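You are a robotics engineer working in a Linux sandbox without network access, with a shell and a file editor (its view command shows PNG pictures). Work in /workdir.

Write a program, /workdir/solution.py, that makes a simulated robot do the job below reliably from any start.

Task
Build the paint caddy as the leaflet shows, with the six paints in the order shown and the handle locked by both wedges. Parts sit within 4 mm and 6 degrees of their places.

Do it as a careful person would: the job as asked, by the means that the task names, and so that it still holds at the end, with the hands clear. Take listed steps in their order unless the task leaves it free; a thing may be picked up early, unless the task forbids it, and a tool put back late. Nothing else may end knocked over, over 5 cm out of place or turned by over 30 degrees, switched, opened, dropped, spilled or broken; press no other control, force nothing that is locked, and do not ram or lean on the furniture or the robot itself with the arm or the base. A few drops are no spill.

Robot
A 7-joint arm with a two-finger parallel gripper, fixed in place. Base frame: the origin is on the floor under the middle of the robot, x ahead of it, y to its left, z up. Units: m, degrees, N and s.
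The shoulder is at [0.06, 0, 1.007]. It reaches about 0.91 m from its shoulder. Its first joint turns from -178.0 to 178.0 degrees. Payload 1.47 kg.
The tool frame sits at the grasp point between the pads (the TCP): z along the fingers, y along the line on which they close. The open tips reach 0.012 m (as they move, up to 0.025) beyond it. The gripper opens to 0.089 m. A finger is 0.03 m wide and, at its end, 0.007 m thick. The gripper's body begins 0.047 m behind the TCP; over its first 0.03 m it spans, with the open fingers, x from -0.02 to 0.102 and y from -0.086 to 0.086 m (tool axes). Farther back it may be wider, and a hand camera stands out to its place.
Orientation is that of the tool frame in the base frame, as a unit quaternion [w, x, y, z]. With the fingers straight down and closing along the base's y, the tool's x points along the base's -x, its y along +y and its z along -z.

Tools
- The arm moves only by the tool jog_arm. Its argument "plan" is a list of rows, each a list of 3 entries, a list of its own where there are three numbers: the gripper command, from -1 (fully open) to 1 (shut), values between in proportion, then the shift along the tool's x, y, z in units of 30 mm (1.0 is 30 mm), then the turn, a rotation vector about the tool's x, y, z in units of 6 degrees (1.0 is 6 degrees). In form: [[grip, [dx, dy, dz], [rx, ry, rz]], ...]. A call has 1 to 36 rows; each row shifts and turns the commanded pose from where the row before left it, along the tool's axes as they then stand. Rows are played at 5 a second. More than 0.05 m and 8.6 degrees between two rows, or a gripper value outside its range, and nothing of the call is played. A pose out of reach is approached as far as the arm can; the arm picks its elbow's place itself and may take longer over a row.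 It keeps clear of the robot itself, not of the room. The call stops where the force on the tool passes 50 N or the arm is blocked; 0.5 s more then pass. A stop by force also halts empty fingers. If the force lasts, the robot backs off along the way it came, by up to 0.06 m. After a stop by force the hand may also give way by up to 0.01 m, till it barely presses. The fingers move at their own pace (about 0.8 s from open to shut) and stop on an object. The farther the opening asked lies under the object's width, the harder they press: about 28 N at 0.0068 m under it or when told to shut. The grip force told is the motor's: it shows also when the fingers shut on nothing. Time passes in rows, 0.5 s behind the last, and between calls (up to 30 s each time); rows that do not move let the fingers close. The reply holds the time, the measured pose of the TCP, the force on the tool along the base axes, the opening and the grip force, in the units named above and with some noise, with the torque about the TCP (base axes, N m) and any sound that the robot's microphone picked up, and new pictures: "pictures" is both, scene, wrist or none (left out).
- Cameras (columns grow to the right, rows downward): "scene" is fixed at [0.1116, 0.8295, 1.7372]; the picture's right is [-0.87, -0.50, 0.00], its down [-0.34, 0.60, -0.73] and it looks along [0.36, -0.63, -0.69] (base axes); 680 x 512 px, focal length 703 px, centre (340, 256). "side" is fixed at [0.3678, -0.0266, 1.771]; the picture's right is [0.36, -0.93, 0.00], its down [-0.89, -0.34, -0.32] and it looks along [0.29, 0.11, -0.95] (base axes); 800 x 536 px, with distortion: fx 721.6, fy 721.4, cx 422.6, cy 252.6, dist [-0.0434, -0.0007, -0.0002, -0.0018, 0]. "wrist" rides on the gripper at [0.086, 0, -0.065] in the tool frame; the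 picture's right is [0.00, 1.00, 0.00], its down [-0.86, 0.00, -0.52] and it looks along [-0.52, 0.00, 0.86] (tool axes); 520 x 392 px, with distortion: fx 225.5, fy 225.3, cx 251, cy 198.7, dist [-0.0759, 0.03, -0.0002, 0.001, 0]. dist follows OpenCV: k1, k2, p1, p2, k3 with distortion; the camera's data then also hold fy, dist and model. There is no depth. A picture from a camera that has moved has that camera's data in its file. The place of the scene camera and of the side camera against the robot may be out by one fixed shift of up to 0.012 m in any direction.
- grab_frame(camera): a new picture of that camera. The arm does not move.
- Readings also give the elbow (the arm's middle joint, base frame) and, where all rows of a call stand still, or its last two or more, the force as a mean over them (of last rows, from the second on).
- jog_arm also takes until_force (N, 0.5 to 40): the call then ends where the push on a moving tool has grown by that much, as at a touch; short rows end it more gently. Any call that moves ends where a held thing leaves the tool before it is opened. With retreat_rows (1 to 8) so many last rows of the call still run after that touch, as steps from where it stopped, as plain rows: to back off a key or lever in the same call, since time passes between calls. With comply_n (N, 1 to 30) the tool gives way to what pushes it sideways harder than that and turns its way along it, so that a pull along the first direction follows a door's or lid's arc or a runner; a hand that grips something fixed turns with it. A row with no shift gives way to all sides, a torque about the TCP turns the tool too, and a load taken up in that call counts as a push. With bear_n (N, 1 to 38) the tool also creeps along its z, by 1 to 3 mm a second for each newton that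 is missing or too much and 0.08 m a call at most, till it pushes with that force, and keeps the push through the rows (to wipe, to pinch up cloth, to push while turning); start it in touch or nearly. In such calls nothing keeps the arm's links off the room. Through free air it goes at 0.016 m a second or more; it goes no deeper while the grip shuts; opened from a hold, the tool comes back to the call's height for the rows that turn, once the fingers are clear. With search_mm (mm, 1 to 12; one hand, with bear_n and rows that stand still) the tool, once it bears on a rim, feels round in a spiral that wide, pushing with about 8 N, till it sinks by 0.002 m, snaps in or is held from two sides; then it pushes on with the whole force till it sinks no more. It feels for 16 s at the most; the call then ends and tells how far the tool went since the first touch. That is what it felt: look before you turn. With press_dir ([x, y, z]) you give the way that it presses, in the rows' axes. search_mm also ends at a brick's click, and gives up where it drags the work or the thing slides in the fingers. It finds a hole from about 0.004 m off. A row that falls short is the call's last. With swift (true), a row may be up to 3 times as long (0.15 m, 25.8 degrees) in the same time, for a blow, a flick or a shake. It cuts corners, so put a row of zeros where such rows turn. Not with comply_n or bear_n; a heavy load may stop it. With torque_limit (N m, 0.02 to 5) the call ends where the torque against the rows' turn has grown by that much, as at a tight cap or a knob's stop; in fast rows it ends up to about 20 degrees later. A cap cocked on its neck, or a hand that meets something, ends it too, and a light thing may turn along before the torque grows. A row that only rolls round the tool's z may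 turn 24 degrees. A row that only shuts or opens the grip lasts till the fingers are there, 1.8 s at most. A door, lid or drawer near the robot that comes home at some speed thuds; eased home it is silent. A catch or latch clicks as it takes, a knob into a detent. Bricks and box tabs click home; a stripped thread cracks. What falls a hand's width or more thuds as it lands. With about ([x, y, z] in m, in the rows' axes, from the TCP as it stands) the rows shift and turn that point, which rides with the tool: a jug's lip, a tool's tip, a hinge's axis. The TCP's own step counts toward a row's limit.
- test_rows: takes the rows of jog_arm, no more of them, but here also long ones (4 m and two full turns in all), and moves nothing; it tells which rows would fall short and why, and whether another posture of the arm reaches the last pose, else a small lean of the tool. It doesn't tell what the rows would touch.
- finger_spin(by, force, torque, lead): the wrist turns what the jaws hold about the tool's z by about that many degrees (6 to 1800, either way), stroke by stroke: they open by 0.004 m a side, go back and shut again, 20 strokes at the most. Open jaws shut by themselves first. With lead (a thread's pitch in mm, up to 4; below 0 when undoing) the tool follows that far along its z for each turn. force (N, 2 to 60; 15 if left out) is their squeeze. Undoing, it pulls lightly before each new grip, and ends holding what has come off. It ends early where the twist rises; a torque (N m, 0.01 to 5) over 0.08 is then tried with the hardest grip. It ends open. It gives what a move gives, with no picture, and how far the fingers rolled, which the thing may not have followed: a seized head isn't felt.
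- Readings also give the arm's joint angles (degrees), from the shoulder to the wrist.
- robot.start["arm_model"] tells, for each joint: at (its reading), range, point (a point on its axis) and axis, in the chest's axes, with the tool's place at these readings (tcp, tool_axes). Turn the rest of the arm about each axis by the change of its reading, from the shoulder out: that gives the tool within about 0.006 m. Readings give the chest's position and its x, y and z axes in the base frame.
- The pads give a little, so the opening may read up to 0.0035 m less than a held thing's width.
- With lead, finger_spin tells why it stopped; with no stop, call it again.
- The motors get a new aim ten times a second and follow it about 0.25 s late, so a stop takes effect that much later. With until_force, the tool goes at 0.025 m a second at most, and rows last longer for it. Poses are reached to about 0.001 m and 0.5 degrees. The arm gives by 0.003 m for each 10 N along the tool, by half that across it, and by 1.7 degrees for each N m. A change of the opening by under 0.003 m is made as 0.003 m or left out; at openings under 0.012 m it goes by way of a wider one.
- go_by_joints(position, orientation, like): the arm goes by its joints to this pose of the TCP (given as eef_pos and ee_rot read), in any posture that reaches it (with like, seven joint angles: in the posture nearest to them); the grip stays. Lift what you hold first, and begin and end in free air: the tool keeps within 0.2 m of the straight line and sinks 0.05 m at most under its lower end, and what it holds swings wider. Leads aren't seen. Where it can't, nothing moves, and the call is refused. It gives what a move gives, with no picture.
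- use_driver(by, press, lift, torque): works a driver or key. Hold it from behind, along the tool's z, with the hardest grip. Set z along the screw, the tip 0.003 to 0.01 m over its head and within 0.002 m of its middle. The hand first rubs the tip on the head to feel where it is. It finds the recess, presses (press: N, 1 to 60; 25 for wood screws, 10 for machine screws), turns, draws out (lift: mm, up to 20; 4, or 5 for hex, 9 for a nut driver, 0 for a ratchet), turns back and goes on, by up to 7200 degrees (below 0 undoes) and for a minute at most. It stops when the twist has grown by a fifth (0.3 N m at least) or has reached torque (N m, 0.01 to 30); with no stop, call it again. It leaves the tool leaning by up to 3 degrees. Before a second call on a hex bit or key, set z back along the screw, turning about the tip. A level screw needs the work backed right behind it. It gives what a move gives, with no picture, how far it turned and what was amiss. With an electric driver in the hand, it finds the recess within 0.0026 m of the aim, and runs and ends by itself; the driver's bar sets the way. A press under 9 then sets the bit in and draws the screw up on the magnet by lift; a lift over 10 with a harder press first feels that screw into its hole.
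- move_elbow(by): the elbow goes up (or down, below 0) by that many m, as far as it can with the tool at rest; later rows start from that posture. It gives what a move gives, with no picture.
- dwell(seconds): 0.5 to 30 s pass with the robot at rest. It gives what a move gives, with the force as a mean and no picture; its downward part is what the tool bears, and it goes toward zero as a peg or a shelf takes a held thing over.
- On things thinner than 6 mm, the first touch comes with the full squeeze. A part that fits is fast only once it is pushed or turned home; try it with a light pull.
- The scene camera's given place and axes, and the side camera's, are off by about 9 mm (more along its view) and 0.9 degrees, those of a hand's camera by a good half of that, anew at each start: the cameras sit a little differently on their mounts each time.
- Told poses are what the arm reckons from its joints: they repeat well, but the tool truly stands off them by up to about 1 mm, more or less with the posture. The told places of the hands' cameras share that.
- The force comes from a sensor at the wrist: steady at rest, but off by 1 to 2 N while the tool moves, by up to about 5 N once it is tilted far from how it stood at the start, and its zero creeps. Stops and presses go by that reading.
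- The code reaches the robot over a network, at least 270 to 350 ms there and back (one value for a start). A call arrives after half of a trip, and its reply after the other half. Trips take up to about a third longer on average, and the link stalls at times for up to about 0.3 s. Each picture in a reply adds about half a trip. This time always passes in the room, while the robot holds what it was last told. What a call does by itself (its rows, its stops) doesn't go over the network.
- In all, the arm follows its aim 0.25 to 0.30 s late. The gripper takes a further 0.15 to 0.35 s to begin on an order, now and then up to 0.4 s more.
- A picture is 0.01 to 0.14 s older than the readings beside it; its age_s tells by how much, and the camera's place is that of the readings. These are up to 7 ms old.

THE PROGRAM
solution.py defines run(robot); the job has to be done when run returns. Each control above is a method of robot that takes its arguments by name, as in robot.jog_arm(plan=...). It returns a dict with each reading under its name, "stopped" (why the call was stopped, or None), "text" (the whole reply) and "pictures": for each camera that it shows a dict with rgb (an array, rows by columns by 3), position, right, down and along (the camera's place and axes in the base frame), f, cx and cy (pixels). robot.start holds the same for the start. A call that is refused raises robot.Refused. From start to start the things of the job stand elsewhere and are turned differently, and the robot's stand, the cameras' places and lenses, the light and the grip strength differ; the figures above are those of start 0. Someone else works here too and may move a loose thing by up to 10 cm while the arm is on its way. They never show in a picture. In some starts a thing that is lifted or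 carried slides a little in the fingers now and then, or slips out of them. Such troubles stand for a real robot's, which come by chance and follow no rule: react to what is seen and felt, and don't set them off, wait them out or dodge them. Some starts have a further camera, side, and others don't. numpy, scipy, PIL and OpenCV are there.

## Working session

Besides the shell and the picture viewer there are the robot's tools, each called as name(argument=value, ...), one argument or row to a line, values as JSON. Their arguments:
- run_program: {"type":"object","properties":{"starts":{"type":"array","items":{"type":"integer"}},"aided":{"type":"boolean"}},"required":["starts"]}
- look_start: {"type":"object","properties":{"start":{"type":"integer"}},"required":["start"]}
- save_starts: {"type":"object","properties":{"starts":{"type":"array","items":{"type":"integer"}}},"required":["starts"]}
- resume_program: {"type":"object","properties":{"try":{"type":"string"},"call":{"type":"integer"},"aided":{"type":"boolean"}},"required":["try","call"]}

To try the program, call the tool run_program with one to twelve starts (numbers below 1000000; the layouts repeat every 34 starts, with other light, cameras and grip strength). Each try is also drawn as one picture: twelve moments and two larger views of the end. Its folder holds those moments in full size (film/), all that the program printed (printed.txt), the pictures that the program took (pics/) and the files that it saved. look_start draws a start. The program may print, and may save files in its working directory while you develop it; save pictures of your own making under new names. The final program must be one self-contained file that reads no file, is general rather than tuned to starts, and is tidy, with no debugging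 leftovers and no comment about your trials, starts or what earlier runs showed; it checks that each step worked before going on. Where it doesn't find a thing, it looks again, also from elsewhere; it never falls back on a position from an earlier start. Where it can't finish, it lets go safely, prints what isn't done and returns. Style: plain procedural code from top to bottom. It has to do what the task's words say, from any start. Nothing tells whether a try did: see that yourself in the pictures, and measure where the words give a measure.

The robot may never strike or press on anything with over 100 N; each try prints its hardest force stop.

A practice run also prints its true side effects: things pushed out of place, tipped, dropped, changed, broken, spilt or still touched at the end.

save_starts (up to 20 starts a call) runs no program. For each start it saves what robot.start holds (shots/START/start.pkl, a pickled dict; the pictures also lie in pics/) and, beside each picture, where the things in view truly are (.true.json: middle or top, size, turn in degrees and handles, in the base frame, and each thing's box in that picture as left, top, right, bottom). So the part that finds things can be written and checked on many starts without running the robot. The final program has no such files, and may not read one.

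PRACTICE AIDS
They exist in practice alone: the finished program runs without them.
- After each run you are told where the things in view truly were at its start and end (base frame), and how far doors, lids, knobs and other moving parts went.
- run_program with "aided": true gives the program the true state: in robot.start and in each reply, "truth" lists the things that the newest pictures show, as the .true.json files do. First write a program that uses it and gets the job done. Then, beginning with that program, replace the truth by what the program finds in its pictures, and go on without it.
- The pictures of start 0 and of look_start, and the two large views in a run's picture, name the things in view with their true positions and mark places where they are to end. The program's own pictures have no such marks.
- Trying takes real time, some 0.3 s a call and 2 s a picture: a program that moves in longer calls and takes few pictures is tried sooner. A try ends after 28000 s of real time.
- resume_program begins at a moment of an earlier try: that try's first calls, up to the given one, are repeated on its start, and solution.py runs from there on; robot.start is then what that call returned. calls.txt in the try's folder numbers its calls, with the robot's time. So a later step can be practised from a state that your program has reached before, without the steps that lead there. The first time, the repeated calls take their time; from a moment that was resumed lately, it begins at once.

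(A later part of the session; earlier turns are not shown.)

```bash
cd /workdir && cat dev.py
```

```text
# ======== development wrapper
import pickle, time, traceback, sys
np.set_printoptions(precision=2, suppress=True, linewidth=200)
LOG = []; DV = dict(calls=0, last=None, truth={}, t=0, notes=[], quiet=0); OUT = open('log.txt', 'w')
def _rel(T):
    o = base.pose if base.pose is not None else np.eye(4)
    return between(o, T)
_print = print
def _say(*a): _print('#%d t%.0f' % (DV['calls'], DV['t']), *a, file=OUT, flush=True)
def print(*a): _say('NOTE', *a); DV['notes'].append('#%d ' % DV['calls'] + ' '.join(map(str, a)))
class Spy:
    def __init__(s, r): s.r = r; s.start = r.start; s.Refused = r.Refused
    def __getattr__(s, n):
        f = getattr(s.r, n)
        def g(**k):
            DV['calls'] += 1
            try: r = f(**k)
            except s.Refused as e: DV['calls'] -= 0; _say('  REFUSED', n, str(e)[:200]); raise
            DV['last'] = r; DV['t'] = r.get('time', DV['t'])
            if 'out of reach' in r['text']: _say('  SHORT', r['text'][r['text'].index('out of reach'):][:170].split('\n')[0])
            if 'thud' in r['text']: _say('  SOUND thud')
            if r.get('stopped') and 'as was asked' not in r['stopped']: _say('  STOPPED', r['stopped'], r['joint angles'])
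            return r
        return g
def _mid(t): return apply(held_at(t), t.shape.middle)
def _snap():
    return dict(arm={k: v for k, v in vars(arm).items() if k not in ('robot', 'held')}, held=arm.held and arm.held.name,
                things={t.name: {k: v for k, v in vars(t).items() if k not in ('shape', 'views')} for t in THINGS})
_look, _move, _fit, _inspect, _set_gap, _run, _check_hold, _spot, _settle, _next, _take, _put_at, _carry_low = look, move, fit, inspect, set_gap, run, check_hold, spot, settle, next_step, take, put_at, carry_low
def look():
    v = _look(); v.call = DV['calls']
    truth = DV['last'].get('truth', [])
    LOG.append(dict(call=v.call, tool=v.tool, gap=v.gap, dist=v.dist, focal=v.focal, centre=v.centre, before=pickle.dumps(_snap()), truth=truth))
    if len(LOG) > 1: LOG[-2].setdefault('after', LOG[-1]['before'])
    held = arm.held
    for t in truth:
        c = 1000 * np.array(t['centre']); old = DV['truth'].setdefault(t['name'], [])
        new = not any(norm(c - o) < 2.5 and abs(t['tilt'] - k) < 2 for o, k in old)
        if held and norm(c - _mid(held)) < 25 and held.name.split()[-1] in t['name']:
            _say('   HELD truth-est', v.tool[:3, :3].T @ (c - _mid(held)), 'yaw', t['yaw'], 'tilt', t['tilt'], 'est', _rel(held_at(held))[3:])
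        elif new and len(LOG) > 10 and base.pose is not None: _say('   truth', t['name'], apply(inv(base.pose), c), t['yaw'], t['tilt'])
        if new: old.append((c, t['tilt']))
    return v
def move(*g, **k):
    if LOG: LOG[-1].setdefault('after', pickle.dumps(_snap()))
    ok = _move(*g, **k); r = DV['last']
    if 'until_force' in k or not ok:
        _say('  move', 'ok  ' if ok else 'STOP', _rel(held_at(arm.held) if arm.held else arm.tool @ pose(rx=180)), 'err', between(arm.aim, arm.tool), 'F', r['ft_force'], r['wrist_torque'])
    return ok
def fit(things, views, *a, **k):
    old = [(t.pose, t.hold) for t in things]
    _fit(things, views, *a, **k)
    if not DV['quiet'] and len(things) == 1 and base.pose is not None:
        for t, (p, h) in zip(things, old):
            _say('  fit', t.name, between(p, t.pose), 'sup %.2f' % support(t, views), _rel(t.pose) if t is not base else 'board %.2f' % support(board, views))
def check_hold(t, v):
    h = t.hold; DV['quiet'] += 1
    try: r = _check_hold(t, v)
    finally: DV['quiet'] -= 1
    _say('  hold', between(PADS, t.hold @ inv(h) @ PADS), 'sup %.2f' % support(t, [v]), 'slid %.1f turned %.1f' % r, 'SLID' if r[0] > 3 or r[1] > 2.5 else ''); return r
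def spot(t, views, x, y, least):
    DV['quiet'] += 1; t0 = time.time()
    pickle.dump(dict(name=t.name, calls=[v.call for v in views], x=x, y=y, snap=pickle.dumps(_snap())), open('spot_%d.pkl' % DV['calls'], 'wb'))
    try: r = _spot(t, views, x, y, least)
    finally: DV['quiet'] -= 1
    _say('  SPOT', t.name, r, '%.0fs' % (time.time() - t0), 'sup %.2f' % support(t, views) if r else ''); return r
def settle(t):
    _settle(t); _say('  SETTLED mid', apply(inv(base.pose) @ t.pose, t.shape.middle), 'rot', _rel(t.pose)[3:], 'slant %.0f' % slant(t.pose[:3, 2]), 'height', t.height)
def take(t, w):
    _say('  TAKE', t.name, 'tool', between(np.eye(4), w.tool), 'w', w.width, w.opening, 'slack', between(np.eye(4), w.slack)[4].round(), 'att', attitude(t.pose @ w.slack @ w.tool)); _take(t, w)
_drag = drag
def drag(t): _say('  DRAG', t.name); _drag(t)
def put_at(t, p):
    _say('  PUT', t.name, _rel(p), 'att', attitude(p @ inv(t.hold))); _put_at(t, p)
def carry_low(t, goal):
    todo = INJECT.get(t.name) or INJECT.get(t.name.split()[-1]); DV.setdefault('n', {}); n = DV['n'][t.name] = DV['n'].get(t.name, 0) + 1
    t0 = time.time(); places = low_way(t, goal, 26 if t.shape is PAINT else 19) if todo or ROUTES else None
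    if places: _say('  ROUTE %.0fs' % (time.time() - t0), len(places), ' '.join(str(_rel(p)[[0, 1, 2, 5]].round().astype(int)) for p in places[::max(1, len(places) // 8)] + places[-1:]))
    if todo and n == 1 and RND.random() < todo[0]:
        k = int(RND.uniform(*todo[1:3]) * (len(places) - 3)) + 1
        carry(t, *places[:k]); held, arm.held = arm.held, None; arm.grip = 1 - (arm.width + 5) / 44.4
        kick = pose(0, 0, todo[3] * RND.random(), *RND.normal(size=3) * todo[4]) if len(todo) > 3 else pose()
        if len(todo) > 3: arm.grip = 1.0; carry(t, pose(z=kick[2, 3]) @ places[k]); carry(t, pose(z=kick[2, 3]) @ places[k] @ about(t.shape.middle, *between(pose(), kick)[3:])); arm.grip = 1 - (arm.width + 12) / 44.4; places[k:] = [held_at(t)] * 3
        _say('  INJECT', _rel(held_at(t))); carry(t, *places[k:k + 3]); t.lost = True; leave(t); raise Trouble('injected drop')
    _carry_low(t, goal)
_slide, _second = slide_handle, enter_second_window
def _window(key, lo, hi):
    if key not in DV and RND.random() < INJECT.get(key, 0):
        DV[key] = 1; d = RND.uniform(lo, hi); carry(handle, in_window(d), step=2, force=3); arm.held = None; set_gap(arm.width + 6)
        _say('  INJECT', key, d); handle.lost = True; leave(handle); raise Trouble('injected drop')
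    DV[key] = 1
def slide_handle(*p): _window('window1', -112, -25); _slide(*p)
def enter_second_window(): _window('window2', 10, 55); return _second()
def set_gap(g):
    _set_gap(g)
    if g == 0: _say('  shut', round(arm.gap, 1), DV['last']['grip_force'], DV['last']['ft_force'])
def next_step(t):
    if DV.get('cur') is not t: _say('=====', t.name); DV['cur'] = t; DV['parts'] = DV.get('parts', 0) + 1
    if RESUME and DV['parts'] > RESUME[2] or len(DV['notes']) > MAXN: raise KeyboardInterrupt
    pickle.dump(_snap(), open('state_%d.pkl' % DV['calls'], 'wb')); _say('--- step'); _next(t)
def inspect():
    _say('===== inspect'); _inspect()
def run(robot):
    global RND
    RND = np.random.default_rng(int(np.asarray(robot.start['pictures']['wrist']['rgb']).sum()) if 'wrist' in robot.start.get('pictures', {}) else 0)
    robot = Spy(robot)
    try:
        if RESUME is None: _run(robot)
        else:
            begin(robot); DV['calls'] = RESUME[0]; s = pickle.loads(RESUME[1]); vars(arm).update(s['arm'])
            for t in THINGS:
                vars(t).update({k: v for k, v in s['things'][t.name].items() if k not in ('seat', 'rack')})
                if t.name == s['held']: arm.held = t
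                elif t.height is None and not t.done: t.lost = True
            LOG.extend([{}] * 10)
            build(); withdraw()
    except KeyboardInterrupt: pass
    except Exception: traceback.print_exc(file=OUT); _print(traceback.format_exc()[-700:])
    _say('end', [t.name for t in STEPS if not t.done]); _print('; '.join(DV['notes'])[-500:]); _print('left:', [t.name for t in STEPS if not t.done]); pickle.dump([l for l in LOG if 'call' in l], open('log.pkl', 'wb'))
```

```bash
cd /workdir && for r in 034_start44 035_start37; do n=$(grep -n "jams" runs/$r/log.txt | head -1 | cut -d: -f1); sed -n "$((n-32)),$((n+3))p" runs/$r/log.txt | grep -v "fit\|hold" | sed -E 's/ +/ /g' | cut -c1-200; echo; done; echo; for r in runs/036*; do echo $r; awk '/===== handle/,/===== left/' $r/log.txt | grep "move" | sed -E 's/ +/ /g; s/\[ /[/g' | awk '{y=$6; if (y>-34 && y<3) print}' | cut -c1-170; done
```

```text
#434 t1119 SPOT handle True 14s sup 0.87
#434 t1119 SETTLED mid [ -0.03 -141.65 151.09] rot [ 1.5 -9.87 179.51] slant 6 height None
#434 t1119 --- step
#434 t1119 TAKE handle tool [ 0. -25. 18. 127.28 -127.28 -0. ] w 18 36 slack 0.0 att [ 6.3 0.97 -89.99]
#440 t1144 move ok [ -0.43 -168.23 159.88 4.85 5.34 -90.12] err [ 0.37 0.28 0.43 -0.01 -0.17 -0.08] F [0.4, 0.2, -0.4] [-0.06, 0.05, -0.02]
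#443 t1148 shut 17.9 28.2 [0.5, 0.3, -0.5]
#444 t1150 move STOP [ 0.4 -140.59 150.12 0.57 -0. -0.06] err [ 0.11 -0.41 0.28 -0.05 0.1 0.01] F [0.2, 0.0, -0.6] [-0.03, 0.02, -0.02]
#445 t1152 HELD truth-est [ 1.25 0.19 -0.45] yaw -90.0 tilt 1 est [ 0.4 0.07 -0.01]
#446 t1155 move STOP [ 0.34 -141.15 144.87 0.24 -0. 0.11] err [ 0.26 -0.24 -0.02 0.01 0.19 0. ] F [0.4, 0.0, -1.3] [-0.08, 0.04, -0.02]
#447 t1156 HELD truth-est [ 1.9 0.61 -6.76] yaw -90.0 tilt 1 est [0.2 0.13 0.13]
#448 t1159 move STOP [ -0.19 -141.37 145.14 -0.16 0.25 -0.16] err [ 0.07 0.04 0.08 -0.18 0.45 0.1 ] F [0.5, 0.3, -1.4] [-0.1, 0.04, -0.03]
#449 t1160 HELD truth-est [ 0.97 -0.08 -6.57] yaw -90.0 tilt 0 est [-0.04 -0.18 0.01]
#450 t1162 move STOP [ -0.19 -141.58 145.13 -0.08 -0.32 -0.35] err [-0.56 0.13 0.25 0.26 0.2 0.06] F [0.7, 0.7, -2.3] [-0.16, 0.07, -0.04]
#451 t1163 HELD truth-est [ 1.14 0.48 -6.31] yaw -90.0 tilt 0 est [-0.13 -0.22 -0.39]
#451 t1163 NOTE handle: it jams in the windows
#451 t1163 --- step
#451 t1163 PUT handle [-139.94 0.61 10.1 -0. 0. -0.49] att [ 0.08 -0.01 -89.98]
#451 t1163 ROUTE 0s 38 [ 0 -142 193 0] [ -24 -141 193 0] [ -48 -141 128 0] [ -72 -141 85 0] [ -93 -126 19 0] [ -99 -102 19 0] [-108 -78 29 0] [-131 -53 29 0] [-134 -29 29 0] [-134 -5 29 0] [-140 1 29 

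#442 t1144 TAKE handle tool [ 0. -26.67 19. 127.28 -127.28 -0. ] w 18 36 slack 0.0 att [ -6.48 0.3 -90.47]
#448 t1169 move ok [ 0.18 -63.93 165.83 -6.86 -3.33 -89.98] err [-0.33 0.27 1.1 0.1 -0.04 -0.12] F [0.4, 0.5, -0.1] [-0.07, 0.08, -0.01]
#451 t1173 shut 17.9 28.1 [0.4, 0.5, 0.1]
#452 t1175 move ok [ 0.46 -36.02 151.8 -0.05 -0. -0.18] err [ 0.51 -0.37 -0.82 0. 0.05 0.18] F [-1.0, 0.4, 2.5] [-0.16, 0.1, -0.04]
#453 t1176 HELD truth-est [-0.21 -0.28 1.32] yaw -90.0 tilt 2 est [-0.15 -0.02 -0.17]
#454 t1178 move ok [ 0.43 -31.93 151.8 -0.21 0. 0.03] err [ 0.36 -0.44 -0.89 -0. 0.21 -0.03] F [-0.3, -0.9, 2.5] [-0.19, 0.1, -0.02]
#455 t1181 move ok [ 0.12 -22.18 151.97 -0.05 0. 0.11] err [-0.34 -0.17 -1. -0. 0.05 -0.11] F [0.4, -0.8, 2.2] [-0.1, 0.1, 0.02]
#456 t1182 move STOP [ -0.15 -17.18 151.88 -0.05 0. 0.19] err [-0.08 0.07 -0.9 -0. 0.05 -0.19] F [0.7, 1.8, 2.6] [-0.06, 0.13, 0.0]
#457 t1183 HELD truth-est [0.6 0.5 1.34] yaw -90.0 tilt 1 est [-0.1 0.01 0.13]
#458 t1186 move STOP [ -0.42 -17.12 151.84 -0.05 0.01 0.19] err [ 0.14 -0.16 -0.41 0. -0. -0.13] F [0.2, 0.6, 2.6] [-0.13, 0.09, 0.02]
#459 t1187 HELD truth-est [-0.1 -0.26 1.24] yaw -90.0 tilt 1 est [-0.09 0.03 0.08]
#460 t1189 move STOP [ -0.44 -15.32 152.15 -0.04 0.02 0.31] err [-0.09 0.07 -0.5 0.01 -0.02 -0.14] F [0.0, 1.4, 2.4] [-0.11, 0.08, 0.01]
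#461 t1190 HELD truth-est [ 0.8 -0.4 1.45] yaw -90.0 tilt 1 est [-0.07 0.03 0.2 ]
#462 t1192 move STOP [ -0.11 -14.96 151.85 -0.04 0.02 0.22] err [-0.09 0.04 0. 0.01 -0.02 -0.13] F [0.4, 1.5, 2.3] [-0.08, 0.08, 0.02]
#463 t1193 HELD truth-est [ 0.39 -0.36 1.12] yaw -90.0 tilt 1 est [-0.12 0.03 0.1 ]
#463 t1193 NOTE handle: it jams in the windows
#463 t1193 --- step
#464 t1195 move ok [ 0.05 -15.57 151.3 -0.04 0.03 0.06] err [ 0.2 -0. 0. 0.01 -0.08 0.04] F [0.4, 1.3, 2.3] [-0.14, 0.08, 0.0]
#465 t1196 --- step


runs/036_start48
#297 t811 move ok [-140.07 -24.5 27.39 -0.12 0.01 -90.25] err [-0.13 0.44 0.87 -0.08 0.07 0.1 ] F [0.2, -0.4, -0.8] [0.05, 0.04, -0.01]
#329 t893 move ok [0.34 -31.79 150.75 0.08 -0. -0.06] err [0.31 -0.36 0.21 0. -0.08 0.06] F [0.6, -0.5, -1.1] [0.04, 0.04, 0.02]
#330 t896 move ok [0.28 -22.89 150.06 0.08 -0. 0.03] err [0.41 -0.27 0.91 0. -0.08 -0.03] F [1.3, -0.6, -1.0] [0.05, 0.04, 0.08]
#331 t899 move ok [0.27 -2.39 150.16 0.08 -0. -0.06] err [-0.09 -0.29 0.81 0. -0.08 0.06] F [0.7, -0.8, -0.9] [0.11, 0.06, 0.02]
#333 t902 move ok [0.18 -0.1 149.97 0.08 -0. 0.04] err [0.12 -0.17 0.3 0. -0.08 -0.04] F [0.8, -0.8, -0.9] [0.12, 0.05, 0.04]
runs/036_start50
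#366 t991 move ok [-139.45 -22.55 27.07 -0.13 -0.12 -91.19] err [-0.48 0.24 1.2 -0. 0.16 0.25] F [0.1, -0.2, -0.9] [0.04, 0.02, -0.01]
#397 t1081 move STOP [-139.09 2.64 10.36 -0.13 -0.13 179.19] err [0.22 -0.75 0.03 0.08 -0.08 -0.12] F [0.3, -0.5, -0.7] [0.09, 0.06, -0.01]
#407 t1101 move ok [-139.31 -22.57 27.07 0. 0. -90.81] err [-0.01 0.13 1.08 -0. -0. 0.13] F [0.3, -0.6, -0.8] [0.12, 0.04, 0.0]
#470 t1273 move ok [-139.9 -18.98 27.6 -0.13 -0.12 -90.93] err [-0.21 0.6 0.54 -0. 0.16 0.11] F [0.3, -0.9, -0.3] [0.13, 0.03, -0.03]
#502 t1354 move ok [-0.26 -31.59 150.31 -0. 0.01 0.34] err [0.09 0.4 0.69 -0.01 -0. -0.34] F [0.1, -1.0, -0.2] [0.13, -0.01, -0.01]
#503 t1356 move ok [0.42 -22.7 151.11 -0. 0.01 0.34] err [0.2 -0.27 -0.11 -0.01 -0. -0.34] F [0.2, -2.0, -0.1] [0.16, -0.03, -0.05]
#504 t1359 move ok [0.08 -2.49 150.91 -0. 0.01 0.02] err [-0.01 -0.07 0.09 -0.01 0. -0.02] F [1.0, -0.7, -0.3] [0.13, -0.03, -0.09]
#506 t1363 move ok [0.58 0.24 150.4 0.16 -0.16 0.25] err [-0.19 -0.43 -0.17 0.16 -0.16 -0.25] F [0.4, -1.5, 1.4] [0.28, -0.04, -0.05]
runs/036_start51
#334 t871 move ok [-139.27 -23.9 27.24 -0.14 -0.13 -90.13] err [-0.41 -0.05 0.98 -0. 0.17 -0.09] F [0.3, 0.4, 0.7] [-0.06, 0.04, 0.01]
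#372 t963 move ok [-0.32 -31.64 150.91 0.16 0. -0.02] err [0.2 0.31 0.02 -0.01 -0.16 0.02] F [-0.1, 0.2, -0.8] [0.01, -0.05, 0.02]
#373 t966 move STOP [-0.16 -23.3 150.68 -0. 0.01 -0.02] err [0.05 0.15 0.32 -0.01 0. 0.02] F [0.2, 0.6, -0.5] [-0.08, -0.02, 0.0]
#376 t971 move ok [-0.25 -31.04 150.53 0. 0.17 -0.05] err [-0.46 0.17 0.47 -0.17 -0. 0.05] F [0.0, 0.4, -3.0] [0.22, -0.03, -0.01]
#377 t973 move ok [-0.03 -22.77 150.56 -0.08 0.25 -0.05] err [0.24 -0.07 0.47 -0.25 0.08 0.05] F [-0.6, -0.6, -2.3] [0.2, -0.01, 0.01]
#378 t976 move STOP [0.06 -6.07 150.56 -0.08 0.25 -0.05] err [-0.1 -0.16 0.48 -0.25 0.08 0.05] F [0.1, 0.2, -0.8] [0.13, 0.0, 0.02]
#380 t981 move ok [0.03 -3.38 150.43 -0.08 0.25 -0.01] err [0.86 -0.12 0.6 -0.25 0.08 0.01] F [-0.5, -1.1, -2.2] [0.03, 0.04, -0.04]
#382 t984 move ok [-0.4 -0.74 150.86 -0.08 0.25 -0.11] err [0.71 0.27 -0.52 -0.25 0.08 0.11] F [-0.1, -1.1, -2.3] [0.03, 0.02, -0.02]
runs/036_start53
#291 t797 move ok [-140.74 -24.28 27.32 -0.26 -0.14 -90.11] err [-0.3 0.28 0.9 -0.08 0.25 -0.07] F [0.1, 0.5, 0.0] [-0.08, 0.03, 0.0]
#323 t878 move ok [-0.07 -31.61 150.98 0. 0.08 0.14] err [0.11 0.1 0.03 -0.08 0. -0.14] F [0.1, 0.4, -0.3] [-0.06, 0.03, -0.01]
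#324 t881 move ok [0.23 -22.81 150.77 0. 0.08 0.14] err [0.31 -0.2 0.23 -0.08 0. -0.14] F [0.0, 0.4, -0.3] [-0.02, 0.04, 0.01]
#325 t884 move ok [0.24 -3.01 150.67 0. 0.08 0.14] err [0.51 -0.2 0.33 -0.08 0. -0.14] F [0.0, 0.6, -0.2] [-0.05, 0.03, 0.0]
#327 t888 move ok [-0.1 -0.19 150.66 -0. 0.08 0.08] err [0.19 0.11 -0.36 -0.08 0. -0.08] F [0.0, 0.7, -0.2] [-0.07, 0.02, 0.0]
runs/036_start54
#295 t791 move ok [-140.72 -26.39 27.37 -0.12 0.01 -90.17] err [0.57 0.12 0.96 -0.08 0.07 0.15] F [0.1, 0.1, 0.3] [-0.02, 0.02, 0.01]
#327 t871 move ok [0.39 -31.74 150.42 0. 0.08 -0.11] err [0.24 -0.46 0.58 -0.08 -0. 0.11] F [-0.2, 0.1, 0.1] [0.0, -0.02, 0.01]
#328 t873 move ok [-0.51 -22.44 150.42 0. 0.08 -0.11] err [-0.06 0.43 0.58 -0.08 -0. 0.11] F [0.0, -0.1, 0.2] [0.02, 0.0, 0.0]
#329 t876 move ok [0.09 -2.24 150.53 0. 0.08 -0.11] err [-0.26 -0.17 0.47 -0.08 -0. 0.11] F [-0.2, 0.1, 0.0] [-0.01, -0.02, 0.0]
#331 t879 move ok [-0.24 0.25 150.47 0. 0.08 -0.05] err [-0.25 0.19 -0.17 -0.08 -0. 0.06] F [-0.1, 0.0, 0.2] [0.01, -0.01, 0.0]
runs/036_start55
#352 t946 move ok [-0.1 2.46 150.66 -0.13 -0. 179.83] err [-0.04 -0.19 0.34 -0.08 0. 0.17] F [-0.4, 0.1, 0.1] [0.0, -0.08, -0.02]
#354 t950 move ok [0.5 -0.2 150.1 -0.12 -0. 179.99] err [-0.2 0.47 0.2 -0.08 0. 0.01] F [-1.2, 0.7, 0.6] [-0.07, -0.2, -0.02]
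runs/036_start56
#272 t736 move ok [-141.45 -26.29 26.95 0.12 -0.13 -89.73] err [0.29 0.15 1.28 0.16 0. -0.12] F [0.1, -0.3, -0.6] [0.04, -0.01, -0.01]
#320 t849 move ok [0.09 -31.03 150.15 -0. -0. -0.29] err [-0.47 -0.22 0.85 0. 0. 0.29] F [0.2, -0.5, -0.7] [0.04, 0.02, 0.01]
#321 t852 move ok [0.06 -23.5 150.41 0.08 0.08 -0.21] err [1.03 -0.17 0.55 -0.08 -0.08 0.21] F [-1.2, -2.4, -0.1] [0.1, 0.05, 0.12]
#322 t853 move STOP [-0.32 -22.28 150.38 0.16 -0. -0.21] err [0.06 0.23 0.55 0. -0.16 0.21] F [-0.7, -0.1, -0.7] [0.07, 0.03, 0.09]
#324 t856 move STOP [-0.37 -22.29 150.36 -0. 0. -0.19] err [0.72 0.02 0.33 -0.02 0.05 0.04] F [0.1, -1.1, -0.7] [0.06, 0.04, 0.06]
#326 t859 move STOP [-0.53 -22.98 150.34 -0. 0. -0.29] err [0.59 0.01 0.17 -0.01 0.09 0.09] F [-0.1, -0.8, -0.6] [0.04, 0.03, 0.05]
#328 t862 move STOP [-0.46 -22.98 150.34 -0. 0. -0.24] err [0.52 0.01 0.09 -0.01 0.11 -0.02] F [0.0, -1.2, -0.5] [0.06, 0.03, 0.06]
#358 t943 move ok [-0.05 -31.71 150.89 -0.08 -0. 0.06] err [0.19 0.08 0.14 0. 0.08 -0.06] F [0.1, -0.5, -0.4] [0.07, -0.02, 0.01]
#359 t946 move ok [-0.3 -22.32 150.39 -0.08 -0. 0.06] err [-0.21 0.33 0.64 0. 0.08 -0.06] F [0.3, -0.3, -0.7] [0.04, 0.01, 0.01]
#360 t949 move ok [-0.02 -2.61 150.59 -0.08 -0. 0.06] err [0.09 0.04 0.45 0. 0.08 -0.06] F [0.2, -0.3, -0.8] [0.03, 0.0, 0.01]
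#362 t953 move ok [-0.09 0.1 150.1 -0.08 -0. 0.04] err [-0.12 0.11 0.24 0. 0.08 -0.04] F [0.2, -0.5, -0.6] [0.07, 0.0, 0.01]
runs/036_start59
#315 t833 move ok [-139.43 -25.97 27.68 -0.1 0.02 -90.2 ] err [-0.25 -0.37 0.58 -0.08 0.06 0.32] F [0.3, -0.4, -0.3] [0.05, 0.02, 0.03]
#347 t914 move ok [-0.53 -31.47 151.11 0.08 0.07 0.05] err [0. 0.52 -0.14 -0.07 -0.08 -0.05] F [1.3, -1.3, -0.6] [0.13, 0.0, 0.13]
#348 t916 move ok [-0.14 -22.3 150.74 -0. -0.01 0.05] err [-0.2 0.17 0.26 0.01 0. -0.05] F [0.3, -0.6, -0.5] [0.09, 0.0, 0.04]
#349 t919 move ok [0.16 -2. 150.55 -0. -0.01 0.05] err [-0.5 -0.14 0.45 0.01 0. -0.05] F [0.3, -0.4, -0.5] [0.07, -0.01, 0.03]
#351 t922 move ok [-0.18 -0.67 150.44 0.08 -0.1 -0.02] err [0.7 0.2 -0.18 0.1 -0.08 0.02] F [2.5, -1.8, -0.7] [0.12, -0.04, 0.12]
runs/036_start61
#310 t827 move ok [-139.04 -25.03 31.95 -16.56 -16.45 -89.15] err [-0.1 -0.09 0.4 -0.01 0.03 -0.04] F [0.0, -0.1, 0.1] [0.02, 0.0, 0.02]
#340 t904 move ok [-139.25 1.42 29.17 0.37 -0.05 179.93] err [-1.35 -0.06 0.08 -0.24 -0.03 -0.02] F [-0.3, -0.1, -0.2] [0.02, -0.03, 0.01]
#341 t908 move STOP [-138.51 0.96 12.67 0.25 -0.18 179.93] err [-0.85 -0.76 0.04 -0.16 -0.11 -0.02] F [-0.1, -0.2, 0.4] [0.05, -0.01, 0.02]
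#351 t928 move ok [-138.35 -25.48 32.06 -15.76 -15.44 -89.33] err [0.54 -0.48 0.84 -0.21 -0.13 0.17] F [-0.6, -0.3, -0.2] [0.02, -0.1, 0.06]
#383 t1009 move ok [-0.01 -30.76 150.93 0.08 0.07 -0.03] err [-0.71 -0.02 0.03 -0.07 -0.08 0.03] F [0.2, -0.3, 0.0] [0.04, 0.03, 0.01]
#384 t1012 move ok [0.22 -22.56 150.54 0.08 0.07 -0.03] err [0.09 -0.26 0.43 -0.07 -0.08 0.03] F [0.2, -0.4, -0.2] [0.06, 0.02, 0.01]
#385 t1015 move ok [-0.3 -2.36 150.54 0.08 0.07 -0.03] err [-0.11 0.27 0.43 -0.07 -0.08 0.03] F [0.3, -0.6, -0.4] [0.06, -0.04, 0.06]
#387 t1017 move ok [0.09 0.06 150.49 0.08 0.07 -0.14] err [-0.03 -0.18 -0.22 -0.07 -0.08 0.14] F [0.0, -0.4, -0.3] [0.06, 0.01, 0.0]
runs/036_start62
#337 t882 move ok [-0.14 -0.36 151.21 -0.13 0. -179.91] err [-0.36 -0.07 -0.91 0.08 0. -0.09] F [2.0, 0.2, 0.1] [0.02, 0.09, 0.07]
runs/036_start63
#284 t746 move ok [-139.36 -24.31 27.57 0. 0.01 -89.77] err [0.39 -0.07 0.68 -0. -0.01 -0.32] F [-0.5, -0.2, -0.5] [0.02, -0.09, 0.0]
#316 t825 move ok [-0.08 -30.71 150.29 0. 0.01 -0.04] err [-0.79 0.05 0.71 -0.01 -0. 0.04] F [-0.6, -0.2, -0.3] [0.03, -0.09, 0.01]
#317 t828 move ok [0.1 -22.62 150.89 0. 0.01 -0.2 ] err [0.11 -0.2 0.11 -0.01 -0. 0.2 ] F [-1.1, -0.3, 0.0] [0.03, -0.07, -0.05]
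#318 t831 move ok [0. -2.11 150.19 0. 0.01 -0.04] err [-0.39 -0.03 0.81 -0.01 -0. 0.04] F [-0.3, -0.2, -0.5] [0.04, -0.05, 0.0]
#320 t834 move ok [0.69 0.06 150.41 -0. -0.14 -0.12] err [-0.06 -0.7 -0.11 0.14 0. 0.12] F [1.2, -1.1, -0.3] [0.02, -0.09, -0.15]
runs/036_start64
#304 t820 move ok [-140.31 -25.22 27.28 0.14 0.13 -90.47] err [0.35 0.13 1.07 0.01 -0.17 0.32] F [-0.2, -0.2, 0.4] [0.05, -0.01, 0.01]
#336 t900 move ok [0.23 -31.36 150.26 0. -0.17 -0.03] err [-0.14 -0.19 0.74 0.17 -0. 0.03] F [-0.3, -0.7, 0.1] [0.13, -0.04, 0.0]
#337 t903 move ok [0.42 -22.53 150.33 0.08 -0.09 -0.03] err [0.06 -0.41 0.64 0.09 -0.08 0.03] F [-0.4, -0.4, 0.0] [0.09, 0.01, -0.02]
#338 t906 move ok [0.16 -3.23 150.33 0.08 -0.09 -0.03] err [0.76 -0.14 0.63 0.09 -0.08 0.03] F [-0.4, -0.5, 0.6] [0.11, -0.04, 0.02]
#340 t909 move ok [-0.33 -0.23 150.26 0.08 -0.09 0.02] err [0.25 0.37 0. 0.09 -0.08 -0.02] F [0.0, -0.7, 0.1] [0.11, -0.08, -0.04]
```

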